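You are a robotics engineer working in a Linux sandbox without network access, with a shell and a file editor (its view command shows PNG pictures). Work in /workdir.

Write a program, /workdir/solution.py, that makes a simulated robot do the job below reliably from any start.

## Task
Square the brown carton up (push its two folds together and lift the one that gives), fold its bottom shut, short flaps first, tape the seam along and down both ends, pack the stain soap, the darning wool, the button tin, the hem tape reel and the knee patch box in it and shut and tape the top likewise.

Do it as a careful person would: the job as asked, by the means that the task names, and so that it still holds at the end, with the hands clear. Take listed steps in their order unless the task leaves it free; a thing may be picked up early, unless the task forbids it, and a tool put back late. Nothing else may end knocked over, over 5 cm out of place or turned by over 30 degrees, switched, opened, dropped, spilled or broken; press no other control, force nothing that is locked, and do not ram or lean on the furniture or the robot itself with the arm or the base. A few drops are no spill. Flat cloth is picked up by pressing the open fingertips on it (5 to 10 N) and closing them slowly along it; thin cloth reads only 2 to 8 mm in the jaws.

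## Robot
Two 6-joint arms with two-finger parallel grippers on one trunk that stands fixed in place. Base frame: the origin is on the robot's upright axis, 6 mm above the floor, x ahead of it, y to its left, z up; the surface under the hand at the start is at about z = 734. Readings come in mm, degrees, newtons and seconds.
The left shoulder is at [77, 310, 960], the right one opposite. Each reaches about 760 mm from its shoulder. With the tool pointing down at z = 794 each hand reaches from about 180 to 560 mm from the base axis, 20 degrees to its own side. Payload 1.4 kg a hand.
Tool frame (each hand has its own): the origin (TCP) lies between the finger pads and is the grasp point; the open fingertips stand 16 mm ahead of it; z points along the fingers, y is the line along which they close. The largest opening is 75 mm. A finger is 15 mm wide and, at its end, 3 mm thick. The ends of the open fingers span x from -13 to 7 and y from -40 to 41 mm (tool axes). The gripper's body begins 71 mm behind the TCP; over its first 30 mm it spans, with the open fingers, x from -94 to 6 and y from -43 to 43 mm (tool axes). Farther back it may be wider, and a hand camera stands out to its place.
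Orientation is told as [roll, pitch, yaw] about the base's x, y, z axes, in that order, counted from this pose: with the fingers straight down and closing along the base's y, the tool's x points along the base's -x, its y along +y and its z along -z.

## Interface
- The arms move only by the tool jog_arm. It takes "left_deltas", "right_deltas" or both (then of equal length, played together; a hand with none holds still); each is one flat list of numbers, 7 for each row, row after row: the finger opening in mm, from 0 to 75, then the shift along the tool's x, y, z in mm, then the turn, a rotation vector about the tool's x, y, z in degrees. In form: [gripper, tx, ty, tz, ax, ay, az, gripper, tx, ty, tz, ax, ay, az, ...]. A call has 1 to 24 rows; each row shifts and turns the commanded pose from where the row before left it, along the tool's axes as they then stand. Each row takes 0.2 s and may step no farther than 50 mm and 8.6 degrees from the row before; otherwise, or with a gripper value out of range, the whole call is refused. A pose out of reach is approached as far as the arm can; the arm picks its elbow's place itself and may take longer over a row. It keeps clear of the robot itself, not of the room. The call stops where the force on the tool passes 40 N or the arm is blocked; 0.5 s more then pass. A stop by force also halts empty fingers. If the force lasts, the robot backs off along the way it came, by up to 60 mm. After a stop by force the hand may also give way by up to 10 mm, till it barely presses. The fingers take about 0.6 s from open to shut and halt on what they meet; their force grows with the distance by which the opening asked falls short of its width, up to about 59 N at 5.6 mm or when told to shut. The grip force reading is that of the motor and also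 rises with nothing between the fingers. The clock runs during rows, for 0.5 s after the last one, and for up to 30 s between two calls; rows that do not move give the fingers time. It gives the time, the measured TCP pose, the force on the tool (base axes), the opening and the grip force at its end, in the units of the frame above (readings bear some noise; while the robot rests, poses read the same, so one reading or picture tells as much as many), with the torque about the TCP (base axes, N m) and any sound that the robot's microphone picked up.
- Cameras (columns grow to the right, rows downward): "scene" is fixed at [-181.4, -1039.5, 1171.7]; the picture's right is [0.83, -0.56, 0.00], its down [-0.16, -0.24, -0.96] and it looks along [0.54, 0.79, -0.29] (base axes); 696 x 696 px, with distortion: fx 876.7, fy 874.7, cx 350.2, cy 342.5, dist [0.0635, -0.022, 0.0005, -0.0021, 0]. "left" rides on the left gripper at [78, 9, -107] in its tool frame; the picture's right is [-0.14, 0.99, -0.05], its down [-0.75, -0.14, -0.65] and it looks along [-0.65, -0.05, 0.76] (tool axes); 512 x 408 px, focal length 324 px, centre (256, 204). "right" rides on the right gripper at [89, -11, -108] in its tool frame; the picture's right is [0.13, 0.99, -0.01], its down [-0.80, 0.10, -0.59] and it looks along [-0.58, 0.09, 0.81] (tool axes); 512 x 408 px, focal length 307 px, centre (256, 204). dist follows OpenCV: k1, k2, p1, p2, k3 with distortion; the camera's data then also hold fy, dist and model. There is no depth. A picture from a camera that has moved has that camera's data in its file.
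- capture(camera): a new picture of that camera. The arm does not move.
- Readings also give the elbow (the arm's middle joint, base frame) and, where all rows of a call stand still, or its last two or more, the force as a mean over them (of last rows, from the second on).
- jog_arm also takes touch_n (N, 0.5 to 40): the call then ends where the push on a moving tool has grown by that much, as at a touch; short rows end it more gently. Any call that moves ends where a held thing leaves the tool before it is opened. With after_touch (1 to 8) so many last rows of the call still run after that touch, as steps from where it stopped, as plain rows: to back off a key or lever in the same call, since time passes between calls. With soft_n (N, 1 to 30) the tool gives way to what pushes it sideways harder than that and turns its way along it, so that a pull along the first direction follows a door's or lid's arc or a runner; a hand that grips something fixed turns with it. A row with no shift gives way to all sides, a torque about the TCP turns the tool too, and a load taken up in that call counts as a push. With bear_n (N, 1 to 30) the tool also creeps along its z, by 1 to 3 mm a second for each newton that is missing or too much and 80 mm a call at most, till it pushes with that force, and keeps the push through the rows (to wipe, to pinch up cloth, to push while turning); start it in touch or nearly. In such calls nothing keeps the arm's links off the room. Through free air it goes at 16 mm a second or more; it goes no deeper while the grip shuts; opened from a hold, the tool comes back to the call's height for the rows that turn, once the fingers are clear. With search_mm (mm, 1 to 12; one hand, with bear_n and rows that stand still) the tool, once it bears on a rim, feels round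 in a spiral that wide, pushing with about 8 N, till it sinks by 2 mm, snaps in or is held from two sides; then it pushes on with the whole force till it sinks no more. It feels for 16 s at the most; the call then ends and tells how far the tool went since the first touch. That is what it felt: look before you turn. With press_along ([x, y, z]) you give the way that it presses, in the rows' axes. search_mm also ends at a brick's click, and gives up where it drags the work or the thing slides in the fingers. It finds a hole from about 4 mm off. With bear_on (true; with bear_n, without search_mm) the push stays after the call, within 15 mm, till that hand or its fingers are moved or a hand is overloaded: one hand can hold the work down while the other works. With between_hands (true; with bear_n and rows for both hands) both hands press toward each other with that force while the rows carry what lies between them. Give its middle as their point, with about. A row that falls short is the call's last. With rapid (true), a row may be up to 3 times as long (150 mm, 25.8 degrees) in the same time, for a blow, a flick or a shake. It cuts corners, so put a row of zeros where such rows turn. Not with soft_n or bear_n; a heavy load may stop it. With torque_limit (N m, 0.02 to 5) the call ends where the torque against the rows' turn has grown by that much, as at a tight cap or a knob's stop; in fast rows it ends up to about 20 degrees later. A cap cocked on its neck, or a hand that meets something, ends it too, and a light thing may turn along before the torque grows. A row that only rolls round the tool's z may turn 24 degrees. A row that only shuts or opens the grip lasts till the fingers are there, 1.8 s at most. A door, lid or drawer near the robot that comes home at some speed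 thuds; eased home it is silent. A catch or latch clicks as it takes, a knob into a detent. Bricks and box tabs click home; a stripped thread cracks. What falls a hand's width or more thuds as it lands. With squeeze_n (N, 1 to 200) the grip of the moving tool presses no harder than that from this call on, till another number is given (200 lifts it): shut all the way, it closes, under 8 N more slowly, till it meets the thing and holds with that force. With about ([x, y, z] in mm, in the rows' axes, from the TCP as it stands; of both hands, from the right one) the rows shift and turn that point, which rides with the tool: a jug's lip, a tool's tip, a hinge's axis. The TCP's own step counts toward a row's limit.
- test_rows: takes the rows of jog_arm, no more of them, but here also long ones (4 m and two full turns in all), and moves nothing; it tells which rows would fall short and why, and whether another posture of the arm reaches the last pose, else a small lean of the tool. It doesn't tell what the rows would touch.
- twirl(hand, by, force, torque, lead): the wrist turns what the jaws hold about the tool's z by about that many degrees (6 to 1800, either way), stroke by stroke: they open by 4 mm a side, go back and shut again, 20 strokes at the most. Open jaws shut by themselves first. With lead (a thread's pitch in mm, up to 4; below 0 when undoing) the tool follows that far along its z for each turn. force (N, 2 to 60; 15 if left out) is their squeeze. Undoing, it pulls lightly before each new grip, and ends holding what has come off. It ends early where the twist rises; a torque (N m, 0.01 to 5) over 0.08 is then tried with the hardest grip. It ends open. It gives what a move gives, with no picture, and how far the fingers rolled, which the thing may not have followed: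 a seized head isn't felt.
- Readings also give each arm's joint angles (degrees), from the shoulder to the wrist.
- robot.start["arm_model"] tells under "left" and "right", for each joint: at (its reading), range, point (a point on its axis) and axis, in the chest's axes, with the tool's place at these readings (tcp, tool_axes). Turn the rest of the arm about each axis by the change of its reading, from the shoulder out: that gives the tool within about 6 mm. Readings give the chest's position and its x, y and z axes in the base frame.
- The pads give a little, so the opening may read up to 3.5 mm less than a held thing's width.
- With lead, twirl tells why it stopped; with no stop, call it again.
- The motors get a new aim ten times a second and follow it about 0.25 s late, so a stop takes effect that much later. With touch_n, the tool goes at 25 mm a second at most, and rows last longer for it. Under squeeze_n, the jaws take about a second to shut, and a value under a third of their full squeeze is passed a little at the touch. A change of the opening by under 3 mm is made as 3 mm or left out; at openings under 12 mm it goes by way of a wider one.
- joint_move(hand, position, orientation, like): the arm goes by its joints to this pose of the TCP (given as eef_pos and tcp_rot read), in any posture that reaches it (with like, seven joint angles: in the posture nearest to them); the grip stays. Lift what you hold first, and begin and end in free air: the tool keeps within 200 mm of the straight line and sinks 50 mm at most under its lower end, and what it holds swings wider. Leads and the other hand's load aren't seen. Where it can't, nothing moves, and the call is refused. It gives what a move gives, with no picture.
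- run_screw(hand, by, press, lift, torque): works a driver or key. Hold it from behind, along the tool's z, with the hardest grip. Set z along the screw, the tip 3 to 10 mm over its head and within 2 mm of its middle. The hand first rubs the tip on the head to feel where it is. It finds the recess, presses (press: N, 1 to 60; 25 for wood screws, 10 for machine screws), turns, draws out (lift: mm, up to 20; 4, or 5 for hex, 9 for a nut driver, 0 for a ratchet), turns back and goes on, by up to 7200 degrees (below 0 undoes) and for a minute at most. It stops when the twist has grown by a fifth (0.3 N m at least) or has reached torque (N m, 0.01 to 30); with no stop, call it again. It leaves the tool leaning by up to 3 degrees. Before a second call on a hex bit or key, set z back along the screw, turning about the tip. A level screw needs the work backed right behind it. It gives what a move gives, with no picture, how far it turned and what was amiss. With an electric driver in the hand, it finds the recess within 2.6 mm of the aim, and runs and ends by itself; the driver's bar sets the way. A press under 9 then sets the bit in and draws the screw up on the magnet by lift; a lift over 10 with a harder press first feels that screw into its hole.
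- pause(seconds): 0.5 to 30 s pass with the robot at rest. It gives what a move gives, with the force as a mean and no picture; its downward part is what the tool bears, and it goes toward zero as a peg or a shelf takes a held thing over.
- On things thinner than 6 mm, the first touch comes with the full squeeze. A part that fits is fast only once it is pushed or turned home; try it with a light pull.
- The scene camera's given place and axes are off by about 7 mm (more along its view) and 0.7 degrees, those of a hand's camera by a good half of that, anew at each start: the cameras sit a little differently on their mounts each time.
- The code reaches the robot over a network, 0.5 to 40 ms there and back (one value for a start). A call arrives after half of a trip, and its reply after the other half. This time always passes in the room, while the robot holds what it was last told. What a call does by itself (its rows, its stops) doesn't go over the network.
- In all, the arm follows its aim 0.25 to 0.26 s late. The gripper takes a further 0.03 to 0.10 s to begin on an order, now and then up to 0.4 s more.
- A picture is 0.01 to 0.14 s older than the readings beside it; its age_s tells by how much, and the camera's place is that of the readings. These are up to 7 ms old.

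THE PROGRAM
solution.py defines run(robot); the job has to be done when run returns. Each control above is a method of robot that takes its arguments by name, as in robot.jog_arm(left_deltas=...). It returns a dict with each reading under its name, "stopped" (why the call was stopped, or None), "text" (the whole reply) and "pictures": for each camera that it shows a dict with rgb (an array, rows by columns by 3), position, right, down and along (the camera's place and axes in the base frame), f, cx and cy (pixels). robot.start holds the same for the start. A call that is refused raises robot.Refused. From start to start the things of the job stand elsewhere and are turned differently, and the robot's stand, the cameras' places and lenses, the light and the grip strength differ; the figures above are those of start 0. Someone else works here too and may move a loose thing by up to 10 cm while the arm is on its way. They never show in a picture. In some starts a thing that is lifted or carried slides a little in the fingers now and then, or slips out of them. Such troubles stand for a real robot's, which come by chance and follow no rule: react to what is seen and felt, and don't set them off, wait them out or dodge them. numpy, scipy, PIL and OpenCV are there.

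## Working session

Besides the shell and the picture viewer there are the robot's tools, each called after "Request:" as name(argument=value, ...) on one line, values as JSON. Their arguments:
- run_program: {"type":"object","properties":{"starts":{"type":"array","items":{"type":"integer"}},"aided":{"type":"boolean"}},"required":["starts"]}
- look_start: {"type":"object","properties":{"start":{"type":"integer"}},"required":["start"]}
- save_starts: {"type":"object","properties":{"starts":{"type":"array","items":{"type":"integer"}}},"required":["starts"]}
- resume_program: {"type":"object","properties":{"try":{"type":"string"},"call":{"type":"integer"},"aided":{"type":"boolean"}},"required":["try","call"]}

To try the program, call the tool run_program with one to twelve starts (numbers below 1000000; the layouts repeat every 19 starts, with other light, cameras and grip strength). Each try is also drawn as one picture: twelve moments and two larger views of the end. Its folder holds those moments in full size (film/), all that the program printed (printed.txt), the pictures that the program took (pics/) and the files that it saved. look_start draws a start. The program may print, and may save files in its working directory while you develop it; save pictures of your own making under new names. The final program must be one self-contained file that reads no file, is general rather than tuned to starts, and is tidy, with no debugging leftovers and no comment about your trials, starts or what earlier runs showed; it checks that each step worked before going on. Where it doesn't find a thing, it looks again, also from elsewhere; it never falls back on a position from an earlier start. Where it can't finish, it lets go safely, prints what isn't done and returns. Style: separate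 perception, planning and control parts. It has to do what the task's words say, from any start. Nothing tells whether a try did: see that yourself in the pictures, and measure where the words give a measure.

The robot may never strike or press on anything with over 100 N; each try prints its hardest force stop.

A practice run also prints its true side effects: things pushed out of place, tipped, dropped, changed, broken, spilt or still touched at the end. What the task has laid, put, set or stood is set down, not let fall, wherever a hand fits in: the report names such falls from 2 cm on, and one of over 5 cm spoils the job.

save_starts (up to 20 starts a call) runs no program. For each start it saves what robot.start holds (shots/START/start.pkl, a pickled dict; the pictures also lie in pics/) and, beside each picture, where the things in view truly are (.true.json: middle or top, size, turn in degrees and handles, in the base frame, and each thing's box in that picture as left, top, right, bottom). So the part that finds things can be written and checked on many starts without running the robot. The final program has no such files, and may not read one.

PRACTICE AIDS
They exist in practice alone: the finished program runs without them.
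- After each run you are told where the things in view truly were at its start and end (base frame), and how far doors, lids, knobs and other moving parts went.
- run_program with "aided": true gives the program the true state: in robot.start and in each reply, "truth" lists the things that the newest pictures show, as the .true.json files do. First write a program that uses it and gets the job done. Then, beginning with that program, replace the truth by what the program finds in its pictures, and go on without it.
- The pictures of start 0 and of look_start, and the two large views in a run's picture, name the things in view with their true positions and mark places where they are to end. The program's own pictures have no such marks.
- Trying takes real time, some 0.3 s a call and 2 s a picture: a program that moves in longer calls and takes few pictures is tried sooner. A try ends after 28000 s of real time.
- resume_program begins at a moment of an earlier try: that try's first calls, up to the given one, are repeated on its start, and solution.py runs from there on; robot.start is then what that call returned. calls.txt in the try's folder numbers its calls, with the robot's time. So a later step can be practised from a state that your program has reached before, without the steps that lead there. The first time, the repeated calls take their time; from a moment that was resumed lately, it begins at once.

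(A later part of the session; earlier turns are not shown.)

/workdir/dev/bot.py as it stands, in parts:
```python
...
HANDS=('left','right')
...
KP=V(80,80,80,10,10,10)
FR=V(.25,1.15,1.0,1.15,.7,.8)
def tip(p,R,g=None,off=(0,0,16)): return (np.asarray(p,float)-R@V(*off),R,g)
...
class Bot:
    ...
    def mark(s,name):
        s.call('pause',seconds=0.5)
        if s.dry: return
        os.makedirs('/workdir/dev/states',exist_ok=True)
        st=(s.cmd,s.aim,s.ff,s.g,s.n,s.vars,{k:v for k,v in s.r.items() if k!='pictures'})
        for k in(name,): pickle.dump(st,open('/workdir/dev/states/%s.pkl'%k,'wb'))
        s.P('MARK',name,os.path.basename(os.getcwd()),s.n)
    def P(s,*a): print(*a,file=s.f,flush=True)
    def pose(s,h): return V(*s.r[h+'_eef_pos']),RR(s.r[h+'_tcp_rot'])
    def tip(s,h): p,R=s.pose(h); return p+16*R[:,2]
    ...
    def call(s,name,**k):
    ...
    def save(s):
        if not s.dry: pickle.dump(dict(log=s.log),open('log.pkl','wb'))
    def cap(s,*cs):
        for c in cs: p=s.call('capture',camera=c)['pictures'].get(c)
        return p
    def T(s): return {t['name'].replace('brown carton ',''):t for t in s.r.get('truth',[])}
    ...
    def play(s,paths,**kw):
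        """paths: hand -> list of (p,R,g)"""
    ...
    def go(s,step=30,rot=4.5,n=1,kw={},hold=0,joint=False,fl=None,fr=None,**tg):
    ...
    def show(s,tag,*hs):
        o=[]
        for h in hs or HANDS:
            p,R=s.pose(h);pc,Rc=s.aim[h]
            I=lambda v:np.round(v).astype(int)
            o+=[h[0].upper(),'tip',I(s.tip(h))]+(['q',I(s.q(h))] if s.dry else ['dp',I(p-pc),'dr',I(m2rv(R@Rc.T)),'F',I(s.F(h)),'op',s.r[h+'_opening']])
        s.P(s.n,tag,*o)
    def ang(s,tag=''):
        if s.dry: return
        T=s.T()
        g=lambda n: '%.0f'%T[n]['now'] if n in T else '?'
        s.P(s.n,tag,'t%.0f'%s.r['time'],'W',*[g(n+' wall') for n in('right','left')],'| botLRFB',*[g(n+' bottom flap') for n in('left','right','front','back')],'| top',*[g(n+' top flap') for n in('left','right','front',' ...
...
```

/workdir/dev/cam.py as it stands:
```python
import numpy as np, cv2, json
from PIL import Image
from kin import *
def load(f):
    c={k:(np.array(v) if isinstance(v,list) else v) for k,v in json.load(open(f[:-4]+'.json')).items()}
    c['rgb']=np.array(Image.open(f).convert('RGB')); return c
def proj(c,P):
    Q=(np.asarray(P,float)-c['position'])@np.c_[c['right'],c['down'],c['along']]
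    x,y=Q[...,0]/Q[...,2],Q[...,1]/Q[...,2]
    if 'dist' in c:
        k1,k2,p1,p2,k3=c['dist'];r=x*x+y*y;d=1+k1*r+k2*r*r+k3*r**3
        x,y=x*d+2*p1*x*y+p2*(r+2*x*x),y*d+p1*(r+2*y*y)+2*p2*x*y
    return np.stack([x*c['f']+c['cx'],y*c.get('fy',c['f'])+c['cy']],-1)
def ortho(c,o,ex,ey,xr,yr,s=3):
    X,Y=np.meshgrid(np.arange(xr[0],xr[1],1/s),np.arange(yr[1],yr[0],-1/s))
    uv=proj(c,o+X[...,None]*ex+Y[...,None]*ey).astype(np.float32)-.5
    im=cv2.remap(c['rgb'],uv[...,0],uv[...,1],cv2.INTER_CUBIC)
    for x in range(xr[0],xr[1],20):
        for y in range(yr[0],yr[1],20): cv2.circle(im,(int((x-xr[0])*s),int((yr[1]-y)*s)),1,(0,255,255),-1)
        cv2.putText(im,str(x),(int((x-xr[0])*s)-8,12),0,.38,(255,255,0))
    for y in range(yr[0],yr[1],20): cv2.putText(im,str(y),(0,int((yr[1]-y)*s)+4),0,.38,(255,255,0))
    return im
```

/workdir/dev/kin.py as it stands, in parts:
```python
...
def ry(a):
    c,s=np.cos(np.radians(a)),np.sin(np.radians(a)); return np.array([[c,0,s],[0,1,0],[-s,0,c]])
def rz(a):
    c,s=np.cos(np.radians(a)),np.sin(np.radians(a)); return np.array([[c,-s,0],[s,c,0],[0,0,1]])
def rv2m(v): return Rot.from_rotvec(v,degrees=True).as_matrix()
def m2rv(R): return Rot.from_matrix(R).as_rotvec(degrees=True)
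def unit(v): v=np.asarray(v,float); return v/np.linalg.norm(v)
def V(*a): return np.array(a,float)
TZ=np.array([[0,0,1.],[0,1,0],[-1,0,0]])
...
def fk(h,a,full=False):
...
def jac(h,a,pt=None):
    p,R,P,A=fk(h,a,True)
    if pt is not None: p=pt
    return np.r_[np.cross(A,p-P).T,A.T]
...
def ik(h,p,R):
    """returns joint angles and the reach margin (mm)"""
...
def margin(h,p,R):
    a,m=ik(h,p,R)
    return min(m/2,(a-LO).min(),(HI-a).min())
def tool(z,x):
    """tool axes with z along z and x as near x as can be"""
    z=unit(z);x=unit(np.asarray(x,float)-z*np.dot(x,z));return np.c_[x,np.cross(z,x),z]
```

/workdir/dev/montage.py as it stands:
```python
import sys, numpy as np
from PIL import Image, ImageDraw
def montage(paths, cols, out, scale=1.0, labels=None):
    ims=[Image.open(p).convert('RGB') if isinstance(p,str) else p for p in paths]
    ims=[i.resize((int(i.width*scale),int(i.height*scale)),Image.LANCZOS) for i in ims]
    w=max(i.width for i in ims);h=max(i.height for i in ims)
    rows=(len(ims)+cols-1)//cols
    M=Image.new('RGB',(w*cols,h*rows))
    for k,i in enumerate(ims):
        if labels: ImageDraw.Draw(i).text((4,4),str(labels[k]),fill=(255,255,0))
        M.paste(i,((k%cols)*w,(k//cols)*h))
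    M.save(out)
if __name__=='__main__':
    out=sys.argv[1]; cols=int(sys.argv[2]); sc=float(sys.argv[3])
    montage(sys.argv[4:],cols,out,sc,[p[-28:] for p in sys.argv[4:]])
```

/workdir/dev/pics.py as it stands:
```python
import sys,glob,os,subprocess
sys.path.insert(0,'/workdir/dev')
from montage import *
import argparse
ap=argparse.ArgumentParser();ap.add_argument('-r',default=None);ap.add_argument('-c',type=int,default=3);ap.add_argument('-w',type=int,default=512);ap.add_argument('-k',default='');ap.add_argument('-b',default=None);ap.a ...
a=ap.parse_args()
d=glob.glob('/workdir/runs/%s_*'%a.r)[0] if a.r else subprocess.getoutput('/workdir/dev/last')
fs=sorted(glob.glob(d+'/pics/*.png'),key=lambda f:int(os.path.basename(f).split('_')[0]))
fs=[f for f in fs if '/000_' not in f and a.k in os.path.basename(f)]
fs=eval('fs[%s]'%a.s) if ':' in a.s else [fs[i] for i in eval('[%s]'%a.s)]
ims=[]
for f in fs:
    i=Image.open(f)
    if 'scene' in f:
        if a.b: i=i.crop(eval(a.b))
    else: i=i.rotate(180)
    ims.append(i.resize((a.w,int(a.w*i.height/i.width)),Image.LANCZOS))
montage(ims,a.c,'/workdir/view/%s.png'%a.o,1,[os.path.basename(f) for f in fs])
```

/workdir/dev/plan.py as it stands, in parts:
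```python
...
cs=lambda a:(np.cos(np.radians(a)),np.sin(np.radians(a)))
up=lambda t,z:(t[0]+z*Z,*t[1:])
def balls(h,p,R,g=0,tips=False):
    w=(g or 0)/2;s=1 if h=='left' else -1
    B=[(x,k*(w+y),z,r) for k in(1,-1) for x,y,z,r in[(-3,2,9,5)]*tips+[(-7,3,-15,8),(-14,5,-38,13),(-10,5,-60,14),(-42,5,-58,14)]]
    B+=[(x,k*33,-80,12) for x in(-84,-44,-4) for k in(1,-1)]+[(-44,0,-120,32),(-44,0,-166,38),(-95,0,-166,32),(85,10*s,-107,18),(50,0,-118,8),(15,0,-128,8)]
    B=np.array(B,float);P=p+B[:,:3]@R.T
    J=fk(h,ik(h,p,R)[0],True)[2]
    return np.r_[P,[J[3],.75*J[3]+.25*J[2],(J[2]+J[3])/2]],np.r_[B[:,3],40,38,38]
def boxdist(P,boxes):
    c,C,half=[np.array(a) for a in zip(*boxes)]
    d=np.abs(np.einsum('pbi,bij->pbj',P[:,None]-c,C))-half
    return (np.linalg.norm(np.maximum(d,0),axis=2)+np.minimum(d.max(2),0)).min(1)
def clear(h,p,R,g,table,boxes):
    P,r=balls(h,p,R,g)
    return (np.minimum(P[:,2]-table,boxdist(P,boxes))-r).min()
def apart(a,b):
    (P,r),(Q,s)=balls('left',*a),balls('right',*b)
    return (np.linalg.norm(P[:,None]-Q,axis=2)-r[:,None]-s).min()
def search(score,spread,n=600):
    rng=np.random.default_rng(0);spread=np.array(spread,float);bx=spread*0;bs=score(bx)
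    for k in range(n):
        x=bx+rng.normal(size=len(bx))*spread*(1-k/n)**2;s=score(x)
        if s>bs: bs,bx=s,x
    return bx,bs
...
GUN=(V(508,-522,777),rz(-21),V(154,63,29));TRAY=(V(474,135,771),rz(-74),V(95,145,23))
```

View /workdir/view/a.png

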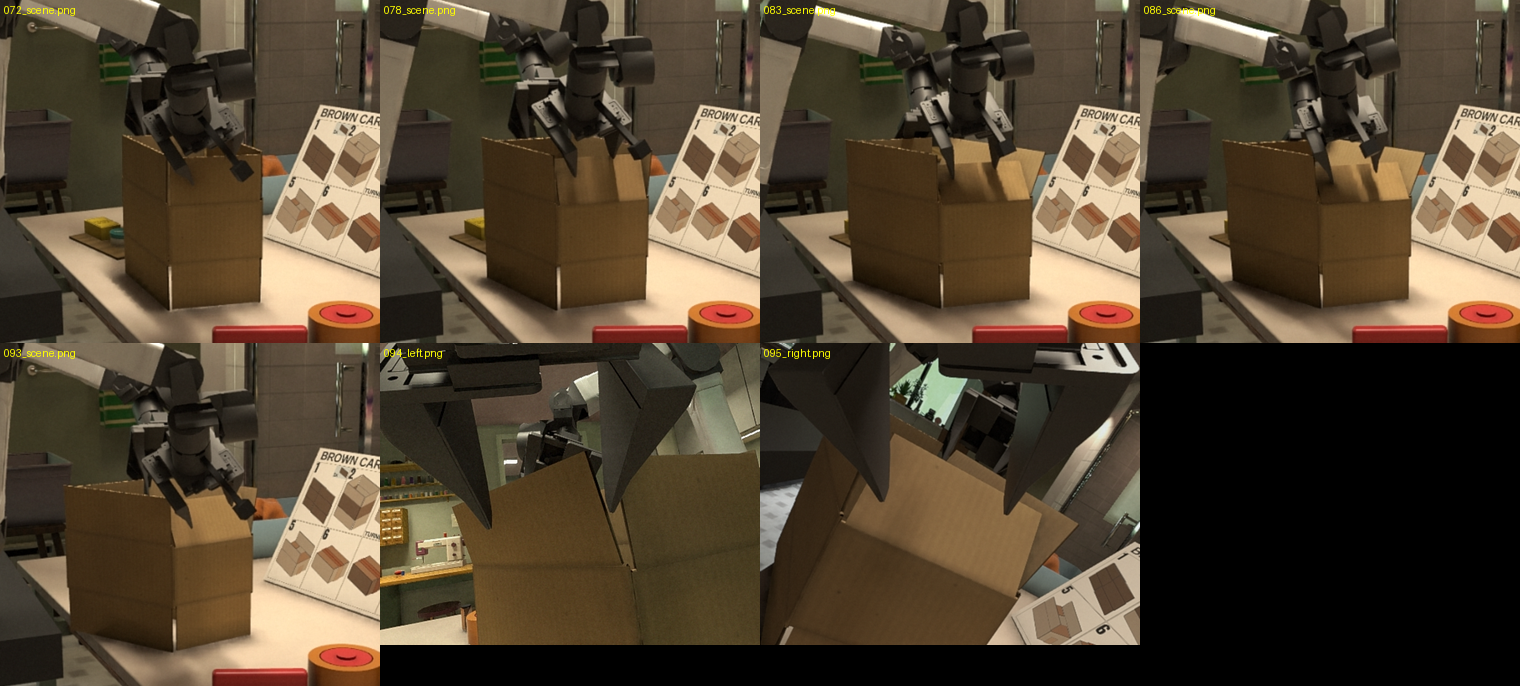

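```bash
cd /workdir
cat >> dev/plan.py <<'EOF'
class Carton:
    """c: middle of the front wall (hinge plane); a: long axis; e: toward the bottom flaps; walls F,R,B,L"""
    def __init__(s,c,a,e,th=90):
        s.c,s.a,s.e,s.th=np.array(c,float),a,e,th;s.b=np.cross(e,a);w=150*(a*cs(th)[0]+s.b*cs(th)[1])
        s.P=[s.c-110*a,s.c+110*a,s.c+110*a+w,s.c-110*a+w];s.mid=s.c+w/2
    def wall(s,k):
        k='FRBL'.index(k);p,q=s.P[k],s.P[(k+1)%4];t=unit(q-p);return (p+q)/2,t,np.cross(t,s.e),np.linalg.norm(q-p)/2
    def flap(s,k,ang,end=1):
        m,t,o,l=s.wall(k);e=s.e*end
        return m+e*(50.7 if k in'FB' else 46.7),e*cs(ang)[0]-o*cs(ang)[1],o*cs(ang)[0]+e*cs(ang)[1],t
    def on(s,k,ang,r,side=0,off=5,end=1):
        H,e,n,t=s.flap(k,ang,end);return H+r*e+off*n+side*t
    def boxes(s,skip='',**angs):
        B=[]
        for k in'FRBL':
            if k in skip: continue
            m,t,o,l=s.wall(k);B.append((m-37.5*s.e+1.5*o,np.c_[t,o,s.e],V(l,2,88)))
            if angs.get(k,0) is not None:
                H,e,n,t=s.flap(k,angs.get(k,0));B.append((H+37.5*e+1.5*n,np.c_[e,n,t],V(37.5,2,l)))
        return B
def force(b,h,pt=V(0,0,16)):
    q=b.q(h);qc=ik(h,*b.cmd[h])[0];p,R=b.pose(h);J=jac(h,q,p+R@pt)[:3]/1000
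    w=1/(np.radians(FR)*KP);return np.linalg.lstsq(J.T*w[:,None],np.radians(qc-q-b.ff[h])*KP*w,rcond=None)[0]
EOF
cat > dev/e10.py <<'EOF'
from plan import *
tz=748;K=lambda th:Carton((460,-185,751),-Y,-X,th)
def run(robot):
    b=Bot(robot,'open')
    pl=lambda x:tip(V(350,-140,750),rv2m(x)@tool(V(1,-.6,-.8),-Z),0)
    xl,m=search(lambda x:min(20,margin('left',*pl(x)[:2]),*[clear('left',*pl(x),tz-15,K(t).boxes('F')+[TRAY]) for t in(80,135)])-.01*np.linalg.norm(x),[20]*3,300);b.P(xl,m)
    def pr(x,th,out=5):
        m,t,o,l=K(th).wall('R');return tip(m+50*t+out*o,rv2m(x[:3]+x[3:]*(th-80)/55)@tool(V(.1,.7,-.7),-X),0)
    xr,m=search(lambda x:min(min(12,margin('right',*pr(x,t)[:2]),clear('right',*pr(x,t),tz,K(t).boxes()+[GUN]),apart(pl(xl),pr(x,t))) for t in(60,100,135))-.01*np.linalg.norm(x),[20]*6,300);b.P(xr,m)
    p=pl(xl)
    b.go(left=(p[0]+V(-50,20,40),p[1],0),right=up(pr(xr,65),40),joint=True)
    b.go(left=up(p,10),right=pr(xr,70),step=10);b.go(left=p,fl=-10*Z,step=4,hold=1);b.cap('scene');b.ang()
    def sweep(a0,a1,f0=0,f1=0):
        n=int(abs(a1-a0)/4);b.play({'right':[(*pr(xr,a),-K(a).wall('R')[2]*f) for a,f in np.linspace((a0,f0),(a1,f1),n+1)[1:]]}); b.ang(a1);b.P('     ',force(b,'right'),b.pose('right')[0]-b.aim['right'][0])
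    sweep(70,100);sweep(100,120);sweep(120,70)
    sweep(70,135,0,3);b.cap('scene');sweep(135,70,3,0)
    sweep(70,135,0,3);b.call('pause',seconds=30);b.ang();sweep(135,70,3,0);b.call('pause',seconds=10);b.ang()
    b.mark('held')
    b.save()
def flap(robot):
    b=Bot(robot,'held');b.cap('scene');C=K(90)
    if not b.dry:
        t=b.T()['brown carton'];u=rz(t['yaw'])@X;C=Carton(V(*t['centre'])+1.5*Z,u,np.cross(u,Z))
    pl=(*b.aim['left'],0)
    def pr(x,a,off=5): return tip(C.on('R',a,55,0,off),rv2m(x[:3]+x[3:]*a/130)@tool(V(1,.4,-.4),-Z),0)
    xr,m=search(lambda x:min(min(12,margin('right',*pr(x,a)[:2]),clear('right',*pr(x,a),tz,C.boxes(R=None)+[GUN]),clear('right',*pr(x,a),tz,C.boxes(R=a))+8,apart(pl,pr(x,a))) for a in(-20,0,45,90,130))-.01*np.linalg.norm(x),[20]*6,400);b.P(xr,m)
    b.go(right=(b.aim['right'][0]+V(-30,-20,0),))
    b.go(right=pr(xr,-10,30),joint=True)
    def sweep(a0,a1,f0=0,f1=0):
        n=int(abs(a1-a0)/6);b.play({'right':[(*pr(xr,a),-C.flap('R',a)[2]*f) for a,f in np.linspace((a0,f0),(a1,f1),n+1)[1:]]}); b.ang(a1);b.P('     ',force(b,'right'),b.pose('right')[0]-b.aim['right'][0])
    sweep(-20,20,0,2);sweep(20,50,2,2);b.cap('scene');sweep(50,90,2,3);b.cap('scene');sweep(90,0,3,0);sweep(0,135,0,4);b.cap('scene');sweep(135,0,4,0);b.cap('scene','right')
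    b.mark('rflap')
    b.save()
EOF
python3 dev/bot.py e10 open | head -2 && dev/use e10
```

```text
[ 33.1 -17.1 -12.1] 19.60849745083535
[ 20.4   2.1 -17.6 -15.2   0.    5.4] 11.685211180859536Traceback (most recent call last):
  File "/workdir/dev/bot.py", line 138, in <module>
    import importlib; getattr(importlib.import_module(sys.argv[1]),(sys.argv[3:] or ['run'])[0])(Dry(sys.argv[2]))
                      ~~~~~~~~~~~~~~~~~~~~~~~~~~~~~~~~~~~~~~~~~~~~~~~~~~~~~~~~~~~~~~~~~~~~~~~~~~^^^^^^^^^^^^^^^^^^
  File "/workdir/dev/e10.py", line 15, in run
    sweep(70,100);sweep(100,120);sweep(120,70)
    ~~~~~^^^^^^^^
  File "/workdir/dev/e10.py", line 14, in sweep
    n=int(abs(a1-a0)/4);b.play({'right':[(*pr(xr,a),-K(a).wall('R')[2]*f) for a,f in np.linspace((a0,f0),(a1,f1),n+1)[1:]]}); b.ang(a1);b.P('     ',force(b,'right'),b.pose('right')[0]-b.aim['right'][0])
                                                                                                                                        ~~~^^^^^^^^^^^^^^^^^^^^^^^^^^^^^^^^^^^^^^^^^^^^^^^^^^^^^^^^^^^^^^^
  File "/workdir/dev/bot.py", line 35, in P
    def P(s,*a): print(*a,file=s.f,flush=True)
                 ~~~~~^^^^^^^^^^^^^^^^^^^^^^^^
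BrokenPipeError: [Errno 32] Broken pipe
Exception ignored on flushing sys.stdout:
BrokenPipeError: [Errno 32] Broken pipe
```

Request:
resume_program(try="008_start7", call=33, aided=true)

```text
start 7: the program ran to its end; ended at 137 s after 15 calls; force stops 0; side effects: none; picture: runs/021_start7/film.png
truly, at the start (base frame, mm): brown carton middle [497.0, -123.0, 749.0], turned -88.0 degrees; stain soap middle [374.0, 167.0, 768.0], turned 13.0 degrees; brown carton inside top [452.0, -125.0, 826.0], turned -88.0 degrees; darning wool middle [472.0, 114.0, 774.0], turned 96.0 degrees; button tin middle [396.0, 86.0, 767.0], turned 166.0 degrees; hem tape reel middle [459.0, 180.0, 768.0], turned -138.0 degrees; knee patch box middle [573.0, 154.0, 765.0], turned 73.0 degrees; brown carton left bottom flap middle [411.0, -91.0, 756.0], turned to 0.0 degrees (shut 90.0, open 0.0); brown carton front bottom flap middle [408.0, -126.0, 749.0], turned to 0.0 degrees (shut 90.0, open 0.0); brown carton left wall middle [495.0, -88.0, 756.0], turned to 2.0 degrees (shut 90.0, open 0.0); brown carton back bottom flap middle [413.0, -276.0, 759.0], turned to 0.0 degrees (shut 90.0, open 0.0); brown carton right bottom flap middle [418.0, -311.0, 752.0], turned to -0.0 degrees (shut 90.0, open 0.0); brown carton back wall middle [502.0, -273.0, 759.0], turned to 178.0 degrees (shut 90.0, open 0.0); brown carton left top flap middle [580.0, -85.0, 756.0], turned to 0.0 degrees (shut 90.0, open 0.0); brown carton front top flap middle [585.0, -120.0, 749.0], turned to 0.0 degrees (shut 90.0, open 0.0); brown carton right wall middle [503.0, -308.0, 752.0], turned to 2.0 degrees (shut 90.0, open 0.0)
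truly, at the end (base frame, mm): brown carton middle [529.0, -120.0, 750.0], turned -28.0 degrees; stain soap middle [374.0, 168.0, 768.0], turned 13.0 degrees; brown carton inside top [508.0, -159.0, 827.0], turned -28.0 degrees; darning wool middle [472.0, 114.0, 774.0], turned 96.0 degrees; button tin middle [396.0, 87.0, 767.0], turned 166.0 degrees; hem tape reel middle [459.0, 180.0, 768.0], turned -138.0 degrees; knee patch box middle [573.0, 154.0, 765.0], turned 73.0 degrees; brown carton left bottom flap middle [405.0, -147.0, 826.0], turned to 12.5 degrees (shut 90.0, open 0.0); brown carton left wall middle [437.0, -70.0, 826.0], turned to 84.5 degrees (shut 90.0, open 0.0); brown carton back bottom flap middle [500.0, -204.0, 902.0], turned to 1.6 degrees (shut 90.0, open 0.0); brown carton front bottom flap middle [487.0, -198.0, 750.0], turned to -0.5 degrees (shut 90.0, open 0.0); brown carton right bottom flap middle [593.0, -251.0, 826.0], turned to 0.5 degrees (shut 90.0, open 0.0); brown carton left top flap middle [479.0, 5.0, 826.0], turned to 1.1 degrees (shut 90.0, open 0.0); red tape gun middle [508.0, -522.0, 777.0], turned -21.0 degrees; brown carton back wall middle [542.0, -126.0, 903.0], turned to 95.5 degrees (shut 90.0, open 0.0); brown carton front top flap middle [572.0, -42.0, 750.0], turned to 0.4 degrees (shut 90.0, open 0.0)
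truly, parts that move: brown carton left bottom flap turns from 90 (shut) to 0 (open) degrees: 0 at the start, 0 to 28.5 on the way, 12.5 at the end; brown carton front bottom flap turns from 90 (shut) to 0 (open) degrees: 0 at the start, -0.5 to 1.4 on the way, -0.5 at the end; brown carton left wall turns from 90 (shut) to 0 (open) degrees: 2 at the start, 2 to 115.5 on the way, 84.5 at the end; brown carton back bottom flap turns from 90 (shut) to 0 (open) degrees: 0 at the start, -11.6 to 1.6 on the way, 1.6 at the end; brown carton right bottom flap turns from 90 (shut) to 0 (open) degrees: -0 at the start, -0.4 to 3.3 on the way, 0.5 at the end; brown carton back wall turns from 90 (shut) to 0 (open) degrees: 178 at the start, 64.5 to 178 on the way, 95.5 at the end; brown carton left top flap turns from 90 (shut) to 0 (open) degrees: 0 at the start, 0 to 1.4 on the way, 1.1 at the end; brown carton front top flap turns from 90 (shut) to 0 (open) degrees: 0 at the start, 0 to 1.1 on the way, 0.4 at the end
```

```bash
cd /workdir && cat $(dev/last)/log.txt && python3 dev/pics.py -b 80,180,480,500 -c 4 -w 380; python3 dev/bot.py e10 held flap 2>&1 | grep -v '^  ' 
```

```text
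resumed 64.0 64.0 [-0.1 -0.1  0. ]
[ 33.1 -17.1 -12.1] 19.60849745083535
[ 20.4   2.1 -17.6 -15.2   0.    5.4] 11.685211180859536
  # 34 ["left hand out of reach, approached as far as the arm can: row 19 (row 19: the arm would meet the robot's body; short by 4.0 mm and 1.0 degrees)"]
  # 36 ["left hand out of reach, approached as far as the arm can: row 3 (row 3: the arm would meet the robot's body; short by 22.0 mm and 4.0 degrees)"]
37  t73 W 90 90 | botLRFB 18 -0 1 0 | top 1 0 ? ? | [458.0, -204.0, 751.0] -59.0 1
38 100 t75 W 112 112 | botLRFB 28 1 1 -9 | top 1 0 ? ? | [478.0, -191.0, 750.0] -45.0 0
      [ 1.7  3.1 -5.9] [ 4.  -1.3 14.6]
39 120 t76 W 116 116 | botLRFB 28 1 1 -12 | top 1 0 ? ? | [483.0, -157.0, 750.0] -32.0 0
      [-2.1  3.2 -6.1] [22.3 -7.  23.8]
40 70 t79 W 107 107 | botLRFB 18 3 1 -3 | top 1 0 ? ? | [481.0, -212.0, 750.0] -53.0 0
      [ 1.3 -3.  -3.8] [-5.2 13.3 11.4]
41 135 t83 W 94 94 | botLRFB 12 0 -0 1 | top 1 ? 1 0 | [527.0, -120.0, 750.0] -29.0 1
      [ 4.1 -0.3 -5.4] [-17.6  17.1  13.4]
43 70 t87 W ? 85 | botLRFB 12 0 -0 1 | top 1 ? 0 ? | [527.0, -120.0, 750.0] -29.0 0
      [ 3.2 -3.5 -2.5] [-11.3  14.5   7. ]
44 135 t91 W 85 85 | botLRFB 12 0 -0 2 | top 1 ? ? 0 | [529.0, -120.0, 750.0] -29.0 0
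      [ 3.8 -1.1 -4.8] [-18.   18.6  11.8]
45  t121 W 84 84 | botLRFB 12 0 -0 2 | top 1 ? ? 0 | [529.0, -120.0, 750.0] -28.0 0
46 70 t125 W ? 84 | botLRFB 12 0 -0 2 | top 1 ? 0 ? | [529.0, -120.0, 750.0] -28.0 0
      [ 3.4 -3.5 -2.6] [-10.8  14.3   8.1]
47  t136 W ? 84 | botLRFB 12 0 -0 2 | top 1 ? 0 ? | [529.0, -120.0, 750.0] -28.0 0
MARK held 021_start7 48
[-14.2  -3.8   6.3  11.7  -7.7  14.1] -2.5726397142064794
Traceback (most recent call last):
ValueError: ('margin', 'right', 0, 6, array([ 347.2, -317.7,  832.3]), array([-19.1,   8.4,  86.1, -65.4,  35.8, -34.6]), np.float64(436.01059565505795))
```

View /workdir/view/a.png

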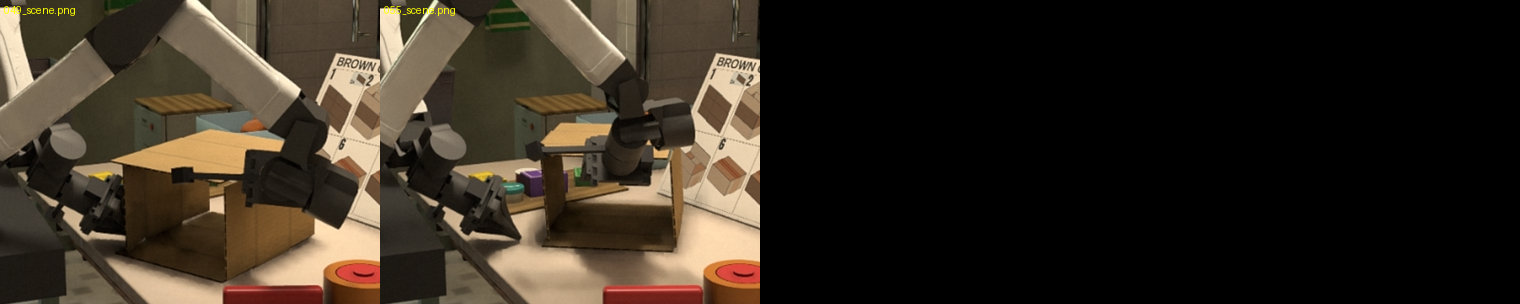

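```bash
cd /workdir
cat > dev/e11.py <<'EOF'
from plan import *
import re
def run(robot):
    b=Bot(robot);rng=np.random.default_rng(1);D=[]
    for it in range(500):
        h=HANDS[it%2];p0,R0=b.cmd[h]
        while True:
            q=rng.uniform([-85,-20,-20,-85,-80,-110],[85,100,83,85,80,110]);p,R=fk(h,q);P,r=balls(h,p,R,75)
            lo=P[:,2]<900
            if p[0]>230 and p[2]>720 and abs(p[1])<550 and lo.any() and 60<(P[lo,0]-r[lo]).min()<200 and np.allclose(ik(h,p,R)[0],q,atol=.1):
                o=HANDS[1-it%2];Q,s=balls(o,*b.cmd[o],75)
                if (np.linalg.norm(P[:,None]-Q,axis=2)-r[:,None]-s).min()>20: break
        try: t=robot.test_rows(**{h+'_deltas':[75.,*map(float,R0.T@(p-p0)),*map(float,m2rv(R0.T@R))]})['text']
        except robot.Refused as e: t='REF '+str(e)
        D.append((h,q,t))
        if it<4: b.P(t)
    pickle.dump(D,open('body.pkl','wb'))
EOF
dev/use e11
```

```text
(no output)
```

Request:
run_program(starts=[7], aided=true)

```text
start 7: the program ran to its end; ended at 4 s after 500 calls; force stops 0; side effects: none; picture: runs/022_start7/film.png
truly, at the start (base frame, mm): brown carton middle [497.0, -123.0, 749.0], turned -88.0 degrees; stain soap middle [374.0, 167.0, 768.0], turned 13.0 degrees; brown carton inside top [452.0, -125.0, 826.0], turned -88.0 degrees; darning wool middle [472.0, 114.0, 774.0], turned 96.0 degrees; button tin middle [396.0, 86.0, 767.0], turned 166.0 degrees; hem tape reel middle [459.0, 180.0, 768.0], turned -138.0 degrees; knee patch box middle [573.0, 154.0, 765.0], turned 73.0 degrees; brown carton left bottom flap middle [411.0, -91.0, 756.0], turned to 0.0 degrees (shut 90.0, open 0.0); brown carton front bottom flap middle [408.0, -126.0, 749.0], turned to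 0.0 degrees (shut 90.0, open 0.0); brown carton left wall middle [495.0, -88.0, 756.0], turned to 2.0 degrees (shut 90.0, open 0.0); brown carton back bottom flap middle [413.0, -276.0, 759.0], turned to 0.0 degrees (shut 90.0, open 0.0); brown carton right bottom flap middle [418.0, -311.0, 752.0], turned to -0.0 degrees (shut 90.0, open 0.0); brown carton back wall middle [502.0, -273.0, 759.0], turned to 178.0 degrees (shut 90.0, open 0.0); brown carton left top flap middle [580.0, -85.0, 756.0], turned to 0.0 degrees (shut 90.0, open 0.0); brown carton front top flap middle [585.0, -120.0, 749.0], turned to 0.0 degrees (shut 90.0, open 0.0); brown carton right wall middle [503.0, -308.0, 752.0], turned to 2.0 degrees (shut 90.0, open 0.0)
truly, at the end (base frame, mm): brown carton middle [497.0, -123.0, 749.0], turned -88.0 degrees; stain soap middle [374.0, 167.0, 768.0], turned 13.0 degrees; brown carton inside top [452.0, -125.0, 826.0], turned -88.0 degrees; darning wool middle [472.0, 114.0, 774.0], turned 96.0 degrees; button tin middle [396.0, 86.0, 767.0], turned 166.0 degrees; hem tape reel middle [459.0, 180.0, 768.0], turned -138.0 degrees; knee patch box middle [573.0, 154.0, 765.0], turned 73.0 degrees; brown carton left bottom flap middle [411.0, -91.0, 756.0], turned to 0.0 degrees (shut 90.0, open 0.0); brown carton front bottom flap middle [408.0, -126.0, 749.0], turned to 0.0 degrees (shut 90.0, open 0.0); brown carton left wall middle [495.0, -88.0, 756.0], turned to 2.0 degrees (shut 90.0, open 0.0); brown carton back bottom flap middle [413.0, -276.0, 759.0], turned to 0.0 degrees (shut 90.0, open 0.0); brown carton right bottom flap middle [418.0, -311.0, 752.0], turned to -0.0 degrees (shut 90.0, open 0.0); brown carton back wall middle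 [502.0, -273.0, 759.0], turned to 178.0 degrees (shut 90.0, open 0.0); brown carton left top flap middle [580.0, -85.0, 756.0], turned to 0.0 degrees (shut 90.0, open 0.0); brown carton front top flap middle [585.0, -120.0, 749.0], turned to 0.0 degrees (shut 90.0, open 0.0); brown carton right wall middle [503.0, -308.0, 752.0], turned to 2.0 degrees (shut 90.0, open 0.0)
truly, parts that move: brown carton left bottom flap turns from 90 (shut) to 0 (open) degrees: 0 at the start, 0 to 0 on the way, 0 at the end; brown carton front bottom flap turns from 90 (shut) to 0 (open) degrees: 0 at the start, 0 to 0 on the way, 0 at the end; brown carton left wall turns from 90 (shut) to 0 (open) degrees: 2 at the start, 2 to 2 on the way, 2 at the end; brown carton back bottom flap turns from 90 (shut) to 0 (open) degrees: 0 at the start, 0 to 0 on the way, 0 at the end; brown carton right bottom flap turns from 90 (shut) to 0 (open) degrees: -0 at the start, -0 to -0 on the way, -0 at the end; brown carton back wall turns from 90 (shut) to 0 (open) degrees: 178 at the start, 178 to 178 on the way, 178 at the end; brown carton left top flap turns from 90 (shut) to 0 (open) degrees: 0 at the start, 0 to 0 on the way, 0 at the end; brown carton front top flap turns from 90 (shut) to 0 (open) degrees: 0 at the start, 0 to 0 on the way, 0 at the end
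```

```bash
cd /workdir && cut -c1-400 $(dev/last)/log.txt; python3 - <<'EOF'
import sys;sys.path.insert(0,'dev')
from montage import *
montage([Image.open(f'shots/{s}/pics/000_scene.png').point(lambda v:255*(v/255)**.6).resize((480,480)) for s in(0,1,14)],3,'view/a.png',1,['0','1','14'])
EOF
```

```text
every row is in reach
every row is in reach
every row is in reach
right hand would fall short: row 1 (row 1: the arm would meet the robot's body; short by 20.0 mm and 9.0 degrees; no clear posture reaches the last pose from here; it does with the tool turned by [4.0, 5.0, 14.0] degrees about the base axes)
```

View /workdir/view/a.png

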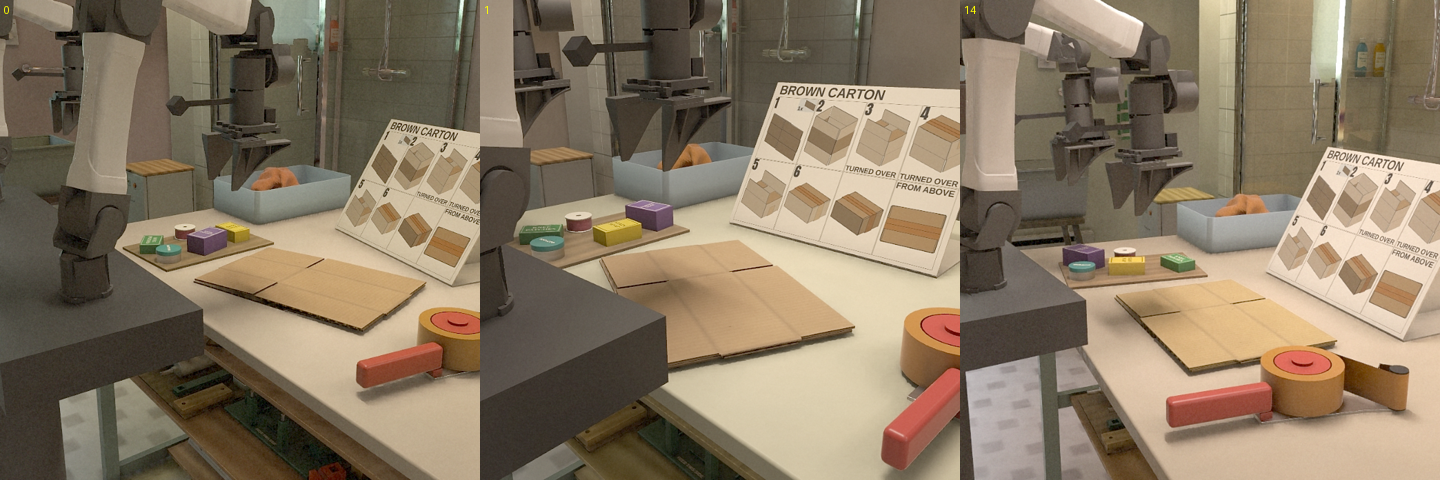

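```bash
cd /workdir && python3 - <<'EOF'
import sys;sys.path.insert(0,'dev')
from cam import *
from plan import *
from scipy.optimize import least_squares
C=[load(f'shots/{s}/pics/000_scene.png') for s in(0,1,14)]
for U in([(202,310),(186,316),(125,294)],[(202,350),(187,382),(126,344)]):
    r=least_squares(lambda p:np.concatenate([proj(c,p)-V(*u)*c['rgb'].shape[0]/480 for c,u in zip(C,U)]),[150,-400,880]);print(r.x,r.fun)
D=pickle.load(open('runs/022_start7/body.pkl','rb'))
import collections,re
print(collections.Counter(re.sub(r'[-\d.]+','',t.split(';')[0][5:]) for h,q,t in D))
A=[(balls(h,*fk(h,q),75),'body' in t,t) for h,q,t in D if 'body' in t or 'every' in t]
for fx in(140,150,160):
    d=np.array([(boxdist(P,[(V(fx-200,0,868),np.eye(3),V(200,430,25))])-r).min() for (P,r),_,_ in A]);y=np.array([a[1] for a in A])
    print(fx,'hit',np.percentile(d[y],[50,80,90,95,100]),'ok',np.percentile(d[~y],[0,2,5,10,50]),y.sum())
w=np.array([(boxdist(P,[(V(160-200,0,868),np.eye(3),V(200,430,25))])-r).argmin() for (P,r),_,_ in A])
for k in set(w): print(k,np.sort(d[y&(w==k)])[-6:],np.sort(d[~y&(w==k)])[:5])
EOF
```

```text
[ 159.4 -438.4  867.7] [-8.  -1.8  2.9 -1.5  3.6  4. ]
[ 161.  -434.   803.1] [-7.5  6.1  1.7 -1.5  5.1 -4.2]
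Counter({' row is in reach': 245, " hand would fall short: row  (row : the arm would meet the robot's body": 114, "hand would fall short: row  (row : the arm would meet the robot's body": 111, 'hand would fall short: row  (row : joint  at its end ( is at the shoulder)': 14, ' hand would fall short: row  (row : joint  at its end ( is at the shoulder)': 9, 'hand would fall short: row  (row : the arm would meet the other arm': 5, ' hand would fall short: row  (row : the arm would meet the other arm': 1, 'hand would fall short: row  (row : joint ,  at its end ( is at the shoulder)': 1})
140 hit [-5.7 23.2 34.5 45.3 92.3] ok [-33.7 -22.  -13.5  -4.4  41.2] 225
150 hit [-10.1  16.6  26.7  38.8  91.9] ok [-38.3 -28.8 -20.2  -8.9  32.2] 225
160 hit [-15.5   9.3  24.4  31.3  91.9] ok [-43.8 -33.6 -21.8 -12.8  23.6] 225
0 [] [36.8]
2 [33.5] [22.6 31.  31.1 38.  68.3]
3 [] [15.9 16.9]
5 [] [26.]
6 [ 5.6 34.9] [19.8 23.9 44.4 55.6 67.2]
7 [-7.3  7.6  8. ] [17.9 20.  30.2 33.9 34.9]
8 [-29.4 -17.2 -14.9  -5.9  -4.9  25.4] [-1.6 -1.2 15.1 19.2 19.2]
9 [-18.8 -16.7   2.9  11.4] [-21.8   6.9  13.9  14.8  22.9]
10 [] [-5.2]
12 [-9.7 -0.5] [ 8.9 41.5 43.4]
13 [-6.5] [38.4 68.3]
14 [-35.7 -34.2 -29.3] [-9.2  8.6 35.3]
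15 [13.1 14.3 17.2 28.8 39.  71. ] [-29.2 -19.7  -8.7  -1.9   0.4]
16 [-49.9 -44.8 -44.7 -43.7 -39.5 -21.8] [-43.8 -39.7 -39.6 -39.2 -26.1]
17 [25.1 25.2 27.9 33.1 41.9 91.9] [-33.7 -33.6 -30.5 -28.7 -24.6]
18 [20.7 23.5 25.  26.7 39.3 77.8] [ 3.3 20.  20.2 29.5 34.3]
19 [-28.9 -27.7 -27.1 -12.  -10.6] []
20 [25.8 26.3 29.9 31.6 31.8 43.9] [-19.8 -17.5  -7.7  -2.9  -1.8]
21 [-48.7 -43.1 -33.7 -14.1   9.9  25.3] [ 7.9 21.2 24.7 24.8 49.5]
22 [0.8] [56.1 99.5]
```

```bash
cd /workdir && python3 - <<'EOF'
s=open('dev/plan.py').read()
s=s.replace("(-95,0,-166,32),","")
s=s.replace("""    J=fk(h,ik(h,p,R)[0],True)[2]
    return np.r_[P,[J[3],.75*J[3]+.25*J[2],(J[2]+J[3])/2]],np.r_[B[:,3],40,38,38]""","""    J,A=fk(h,ik(h,p,R)[0],True)[2:]
    return np.r_[P,[J[4]+60*A[4],J[3],.75*J[3]+.25*J[2],(J[2]+J[3])/2]],np.r_[B[:,3],36,40,38,38]""")
open('dev/plan.py','w').write(s)
import sys;sys.path.insert(0,'dev')
from plan import *
from scipy.optimize import minimize
D=pickle.load(open('runs/022_start7/body.pkl','rb'))
A=[(balls(h,*fk(h,q),75),'body' in t,t,h,q) for h,q,t in D if ('body' in t and 'no clear' in t) or 'every' in t]
P=np.array([a[0][0] for a in A]);r=A[0][0][1];y=np.array([a[1] for a in A]);print(y.sum(),len(y))
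def dist(x):
    B=[(V(-40,0,(x[0]+x[1])/2),np.eye(3),V(200,435,(x[0]-x[1])/2))]+[(V(60,s*300,900),np.eye(3),V(x[2],x[2],100)) for s in(1,-1)]
    return boxdist(P.reshape(-1,3),B).reshape(P.shape[:2])-r-np.r_[[x[3]]*14,x[4:]]
f=lambda x:np.logaddexp(0,dist(x).min(1)*np.where(y,1,-1)/3).sum()+1e-3*((x[3:]-10)**2).sum()
o=minimize(f,[868,803,40]+[10]*10,method='Powell');print(o.x,o.fun,r[14:]);d=dist(o.x).min(1)
print(np.sort(d[y])[-10:],np.sort(d[~y])[:10],np.bincount(dist(o.x).argmin(1)))
EOF
```

```text
200 445
[846.3 729.3  39.8  12.4   3.1  -0.    7.    7.6  10.7   1.9   7.5   8.7  10. ] 51.94092870646351 [32. 38. 18.  8.  8. 36. 40. 38. 38.]
[ 0.8  1.2  1.6  2.2  3.1  3.8  4.6  6.4  7.9 14.9] [-8.7 -8.6 -7.1 -4.2 -3.5 -3.4 -2.4 -1.8  0.1  0.1] [  4   0  10  13   2   1  10   9  16  32   1   0   3   5  10  61 194   5   3   9  49   8]
```

```bash
cd /workdir
python3 - <<'EOF'
s=open('/workdir/dev/plan.py').read()
s=s.replace("def clear(","STAND=(V(-28,0,660),np.eye(3),V(200,447,200))\ndef clear(").replace("boxdist(P,boxes))-r","boxdist(P,[*boxes,STAND]))-r")
open('/workdir/dev/plan.py','w').write(s)
EOF
cat > dev/e9.py <<'EOF'
from plan import *
tz=748
def run(robot):
    b=Bot(robot,'stood');u=rz(-88)@X;C=Carton((359.5,-177,874),u,Z,80);K={'right':'R','left':'L'};xs={}
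    C9=Carton((359,-187,874),rz(-90)@X,Z,90)
    def pt(h,a,off=5):
        w=np.clip(a/30,0,1);return (1-w)*C.on(K[h],a,54,20,off)+w*C9.on(K[h],a,54,20,off)
    def pose(h,x,a,off=5):
        return tip(pt(h,a,off),rv2m(x[:3]+x[3:6]*a/130)@tool(-C9.wall(K[h])[2]-Z,-X),0)
    for h in HANDS:
        def sc(x):
            return min(min(15,margin(h,*pose(h,x,a)[:2]),clear(h,*pose(h,x,a),tz,C9.boxes(L=None,R=None)),clear(h,*pose(h,x,a),tz,C9.boxes(L=a,R=a))*1.5,(C9.wall(K[h])[2]@(balls(h,*pose(h,x,a))[0]-C9.mid).T).min()-25) for a in(0,45,90,130))-.01*np.linalg.norm(x[3:])
        xs[h],m=search(sc,[25]*6,400);b.P(h,xs[h],m)
    b.go(right=(V(440,-330,1050),ry(62)@TZ),joint=True)
    b.go(**{h:up(pose(h,xs[h],0,45),10) for h in HANDS},joint=True)
    b.go(**{h:pose(h,xs[h],0,8) for h in HANDS},step=10);b.show('at');b.cap('scene','left','right');b.ang()
    F=0;a0=0
    for a in[10,20,35,50,65,80,95,110,125,135]:
        lag=np.mean([(b.tip(h)-pt(h,a0))@C9.flap(K[h],a0)[2] for h in HANDS]);F1=np.clip(F+.2*lag+(1 if a<30 else 0),0,8)
        b.play({h:[(*pose(h,xs[h],a0+(a-a0)*s),-C9.flap(K[h],a0+(a-a0)*s)[2]*(F+(F1-F)*s)) for s in(.25,.5,.75,1)] for h in HANDS})
        F=F1;a0=a;b.ang(a);b.P('    ff %.1f'%F,*[force(b,h) for h in HANDS],'dp',*[b.pose(h)[0]-b.aim[h][0] for h in HANDS])
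        if a in(35,135): b.cap('scene')
    b.go(left=(None,),right=(None,),fl=0*Z,fr=0*Z,n=3)
    b.play({h:[pose(h,xs[h],a) for a in range(130,-5,-6)] for h in HANDS});b.ang()
    b.call('pause',seconds=10);b.cap('scene','left','right');b.ang()
    b.mark('short')
    b.save()
EOF
python3 dev/bot.py e9 stood | grep -v ff && dev/use e9
```

```text
left [18.9 13.7 44.1  6.5  3.5 -1. ] 8.150553474675306
right [-13.2 -61.6  50.5  -0.7  -3.9  28.3] 13.69978230280061
53 at L tip [411 -67 975] q [-39  32 -23  59  -7 -87] R tip [ 456 -308  975] q [-14  21  -9  72  42 -86]
```

Request:
resume_program(try="018_start7", call=50, aided=true)

```text
start 7: the program ran to its end; ended at 138 s after 25 calls; force stops 0; side effects: none; picture: runs/023_start7/film.png
truly, at the start (base frame, mm): brown carton middle [497.0, -123.0, 749.0], turned -88.0 degrees; stain soap middle [374.0, 167.0, 768.0], turned 13.0 degrees; brown carton inside top [452.0, -125.0, 826.0], turned -88.0 degrees; darning wool middle [472.0, 114.0, 774.0], turned 96.0 degrees; button tin middle [396.0, 86.0, 767.0], turned 166.0 degrees; hem tape reel middle [459.0, 180.0, 768.0], turned -138.0 degrees; knee patch box middle [573.0, 154.0, 765.0], turned 73.0 degrees; brown carton left bottom flap middle [411.0, -91.0, 756.0], turned to 0.0 degrees (shut 90.0, open 0.0); brown carton front bottom flap middle [408.0, -126.0, 749.0], turned to 0.0 degrees (shut 90.0, open 0.0); brown carton left wall middle [495.0, -88.0, 756.0], turned to 2.0 degrees (shut 90.0, open 0.0); brown carton back bottom flap middle [413.0, -276.0, 759.0], turned to 0.0 degrees (shut 90.0, open 0.0); brown carton right bottom flap middle [418.0, -311.0, 752.0], turned to -0.0 degrees (shut 90.0, open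 0.0); brown carton back wall middle [502.0, -273.0, 759.0], turned to 178.0 degrees (shut 90.0, open 0.0); brown carton left top flap middle [580.0, -85.0, 756.0], turned to 0.0 degrees (shut 90.0, open 0.0); brown carton front top flap middle [585.0, -120.0, 749.0], turned to 0.0 degrees (shut 90.0, open 0.0); brown carton right wall middle [503.0, -308.0, 752.0], turned to 2.0 degrees (shut 90.0, open 0.0)
truly, at the end (base frame, mm): brown carton middle [455.0, -246.0, 874.0], turned -10.0 degrees; stain soap middle [374.0, 167.0, 768.0], turned 13.0 degrees; darning wool middle [472.0, 114.0, 774.0], turned 96.0 degrees; button tin middle [396.0, 86.0, 767.0], turned 166.0 degrees; hem tape reel middle [459.0, 180.0, 768.0], turned -138.0 degrees; knee patch box middle [573.0, 154.0, 765.0], turned 73.0 degrees; brown carton front bottom flap middle [455.0, -245.0, 963.0], turned to 1.5 degrees (shut 90.0, open 0.0); brown carton left bottom flap middle [394.0, -168.0, 959.0], turned to -0.0 degrees (shut 90.0, open 0.0); brown carton left wall middle [394.0, -168.0, 874.0], turned to 59.1 degrees (shut 90.0, open 0.0); brown carton back bottom flap middle [553.0, -129.0, 963.0], turned to 0.9 degrees (shut 90.0, open 0.0); brown carton back wall middle [553.0, -128.0, 874.0], turned to 120.9 degrees (shut 90.0, open 0.0); brown carton right bottom flap middle [613.0, -207.0, 959.0], turned to 0.6 degrees (shut 90.0, open 0.0); brown carton front top flap middle [455.0, -246.0, 785.0], turned to -0.2 degrees (shut 90.0, open 0.0); brown carton left top flap middle [394.0, -168.0, 789.0], turned to 0.8 degrees (shut 90.0, open 0.0); brown carton right wall middle [614.0, -207.0, 874.0], turned to 59.1 degrees (shut 90.0, open 0.0); brown carton back top flap middle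 [553.0, -129.0, 785.0], turned to 1.7 degrees (shut 90.0, open 0.0)
truly, parts that move: brown carton left bottom flap turns from 90 (shut) to 0 (open) degrees: 0 at the start, -2.5 to 4.7 on the way, -0 at the end; brown carton front bottom flap turns from 90 (shut) to 0 (open) degrees: 0 at the start, -0.7 to 6.3 on the way, 1.5 at the end; brown carton left wall turns from 90 (shut) to 0 (open) degrees: 2 at the start, 2 to 79.8 on the way, 59.1 at the end; brown carton back bottom flap turns from 90 (shut) to 0 (open) degrees: 0 at the start, 0 to 1 on the way, 0.9 at the end; brown carton right bottom flap turns from 90 (shut) to 0 (open) degrees: -0 at the start, -0.4 to 4.6 on the way, 0.6 at the end; brown carton back wall turns from 90 (shut) to 0 (open) degrees: 178 at the start, 100.2 to 178 on the way, 120.9 at the end; brown carton left top flap turns from 90 (shut) to 0 (open) degrees: 0 at the start, 0 to 1.4 on the way, 0.8 at the end; brown carton front top flap turns from 90 (shut) to 0 (open) degrees: 0 at the start, -0.2 to 1.5 on the way, -0.2 at the end
```

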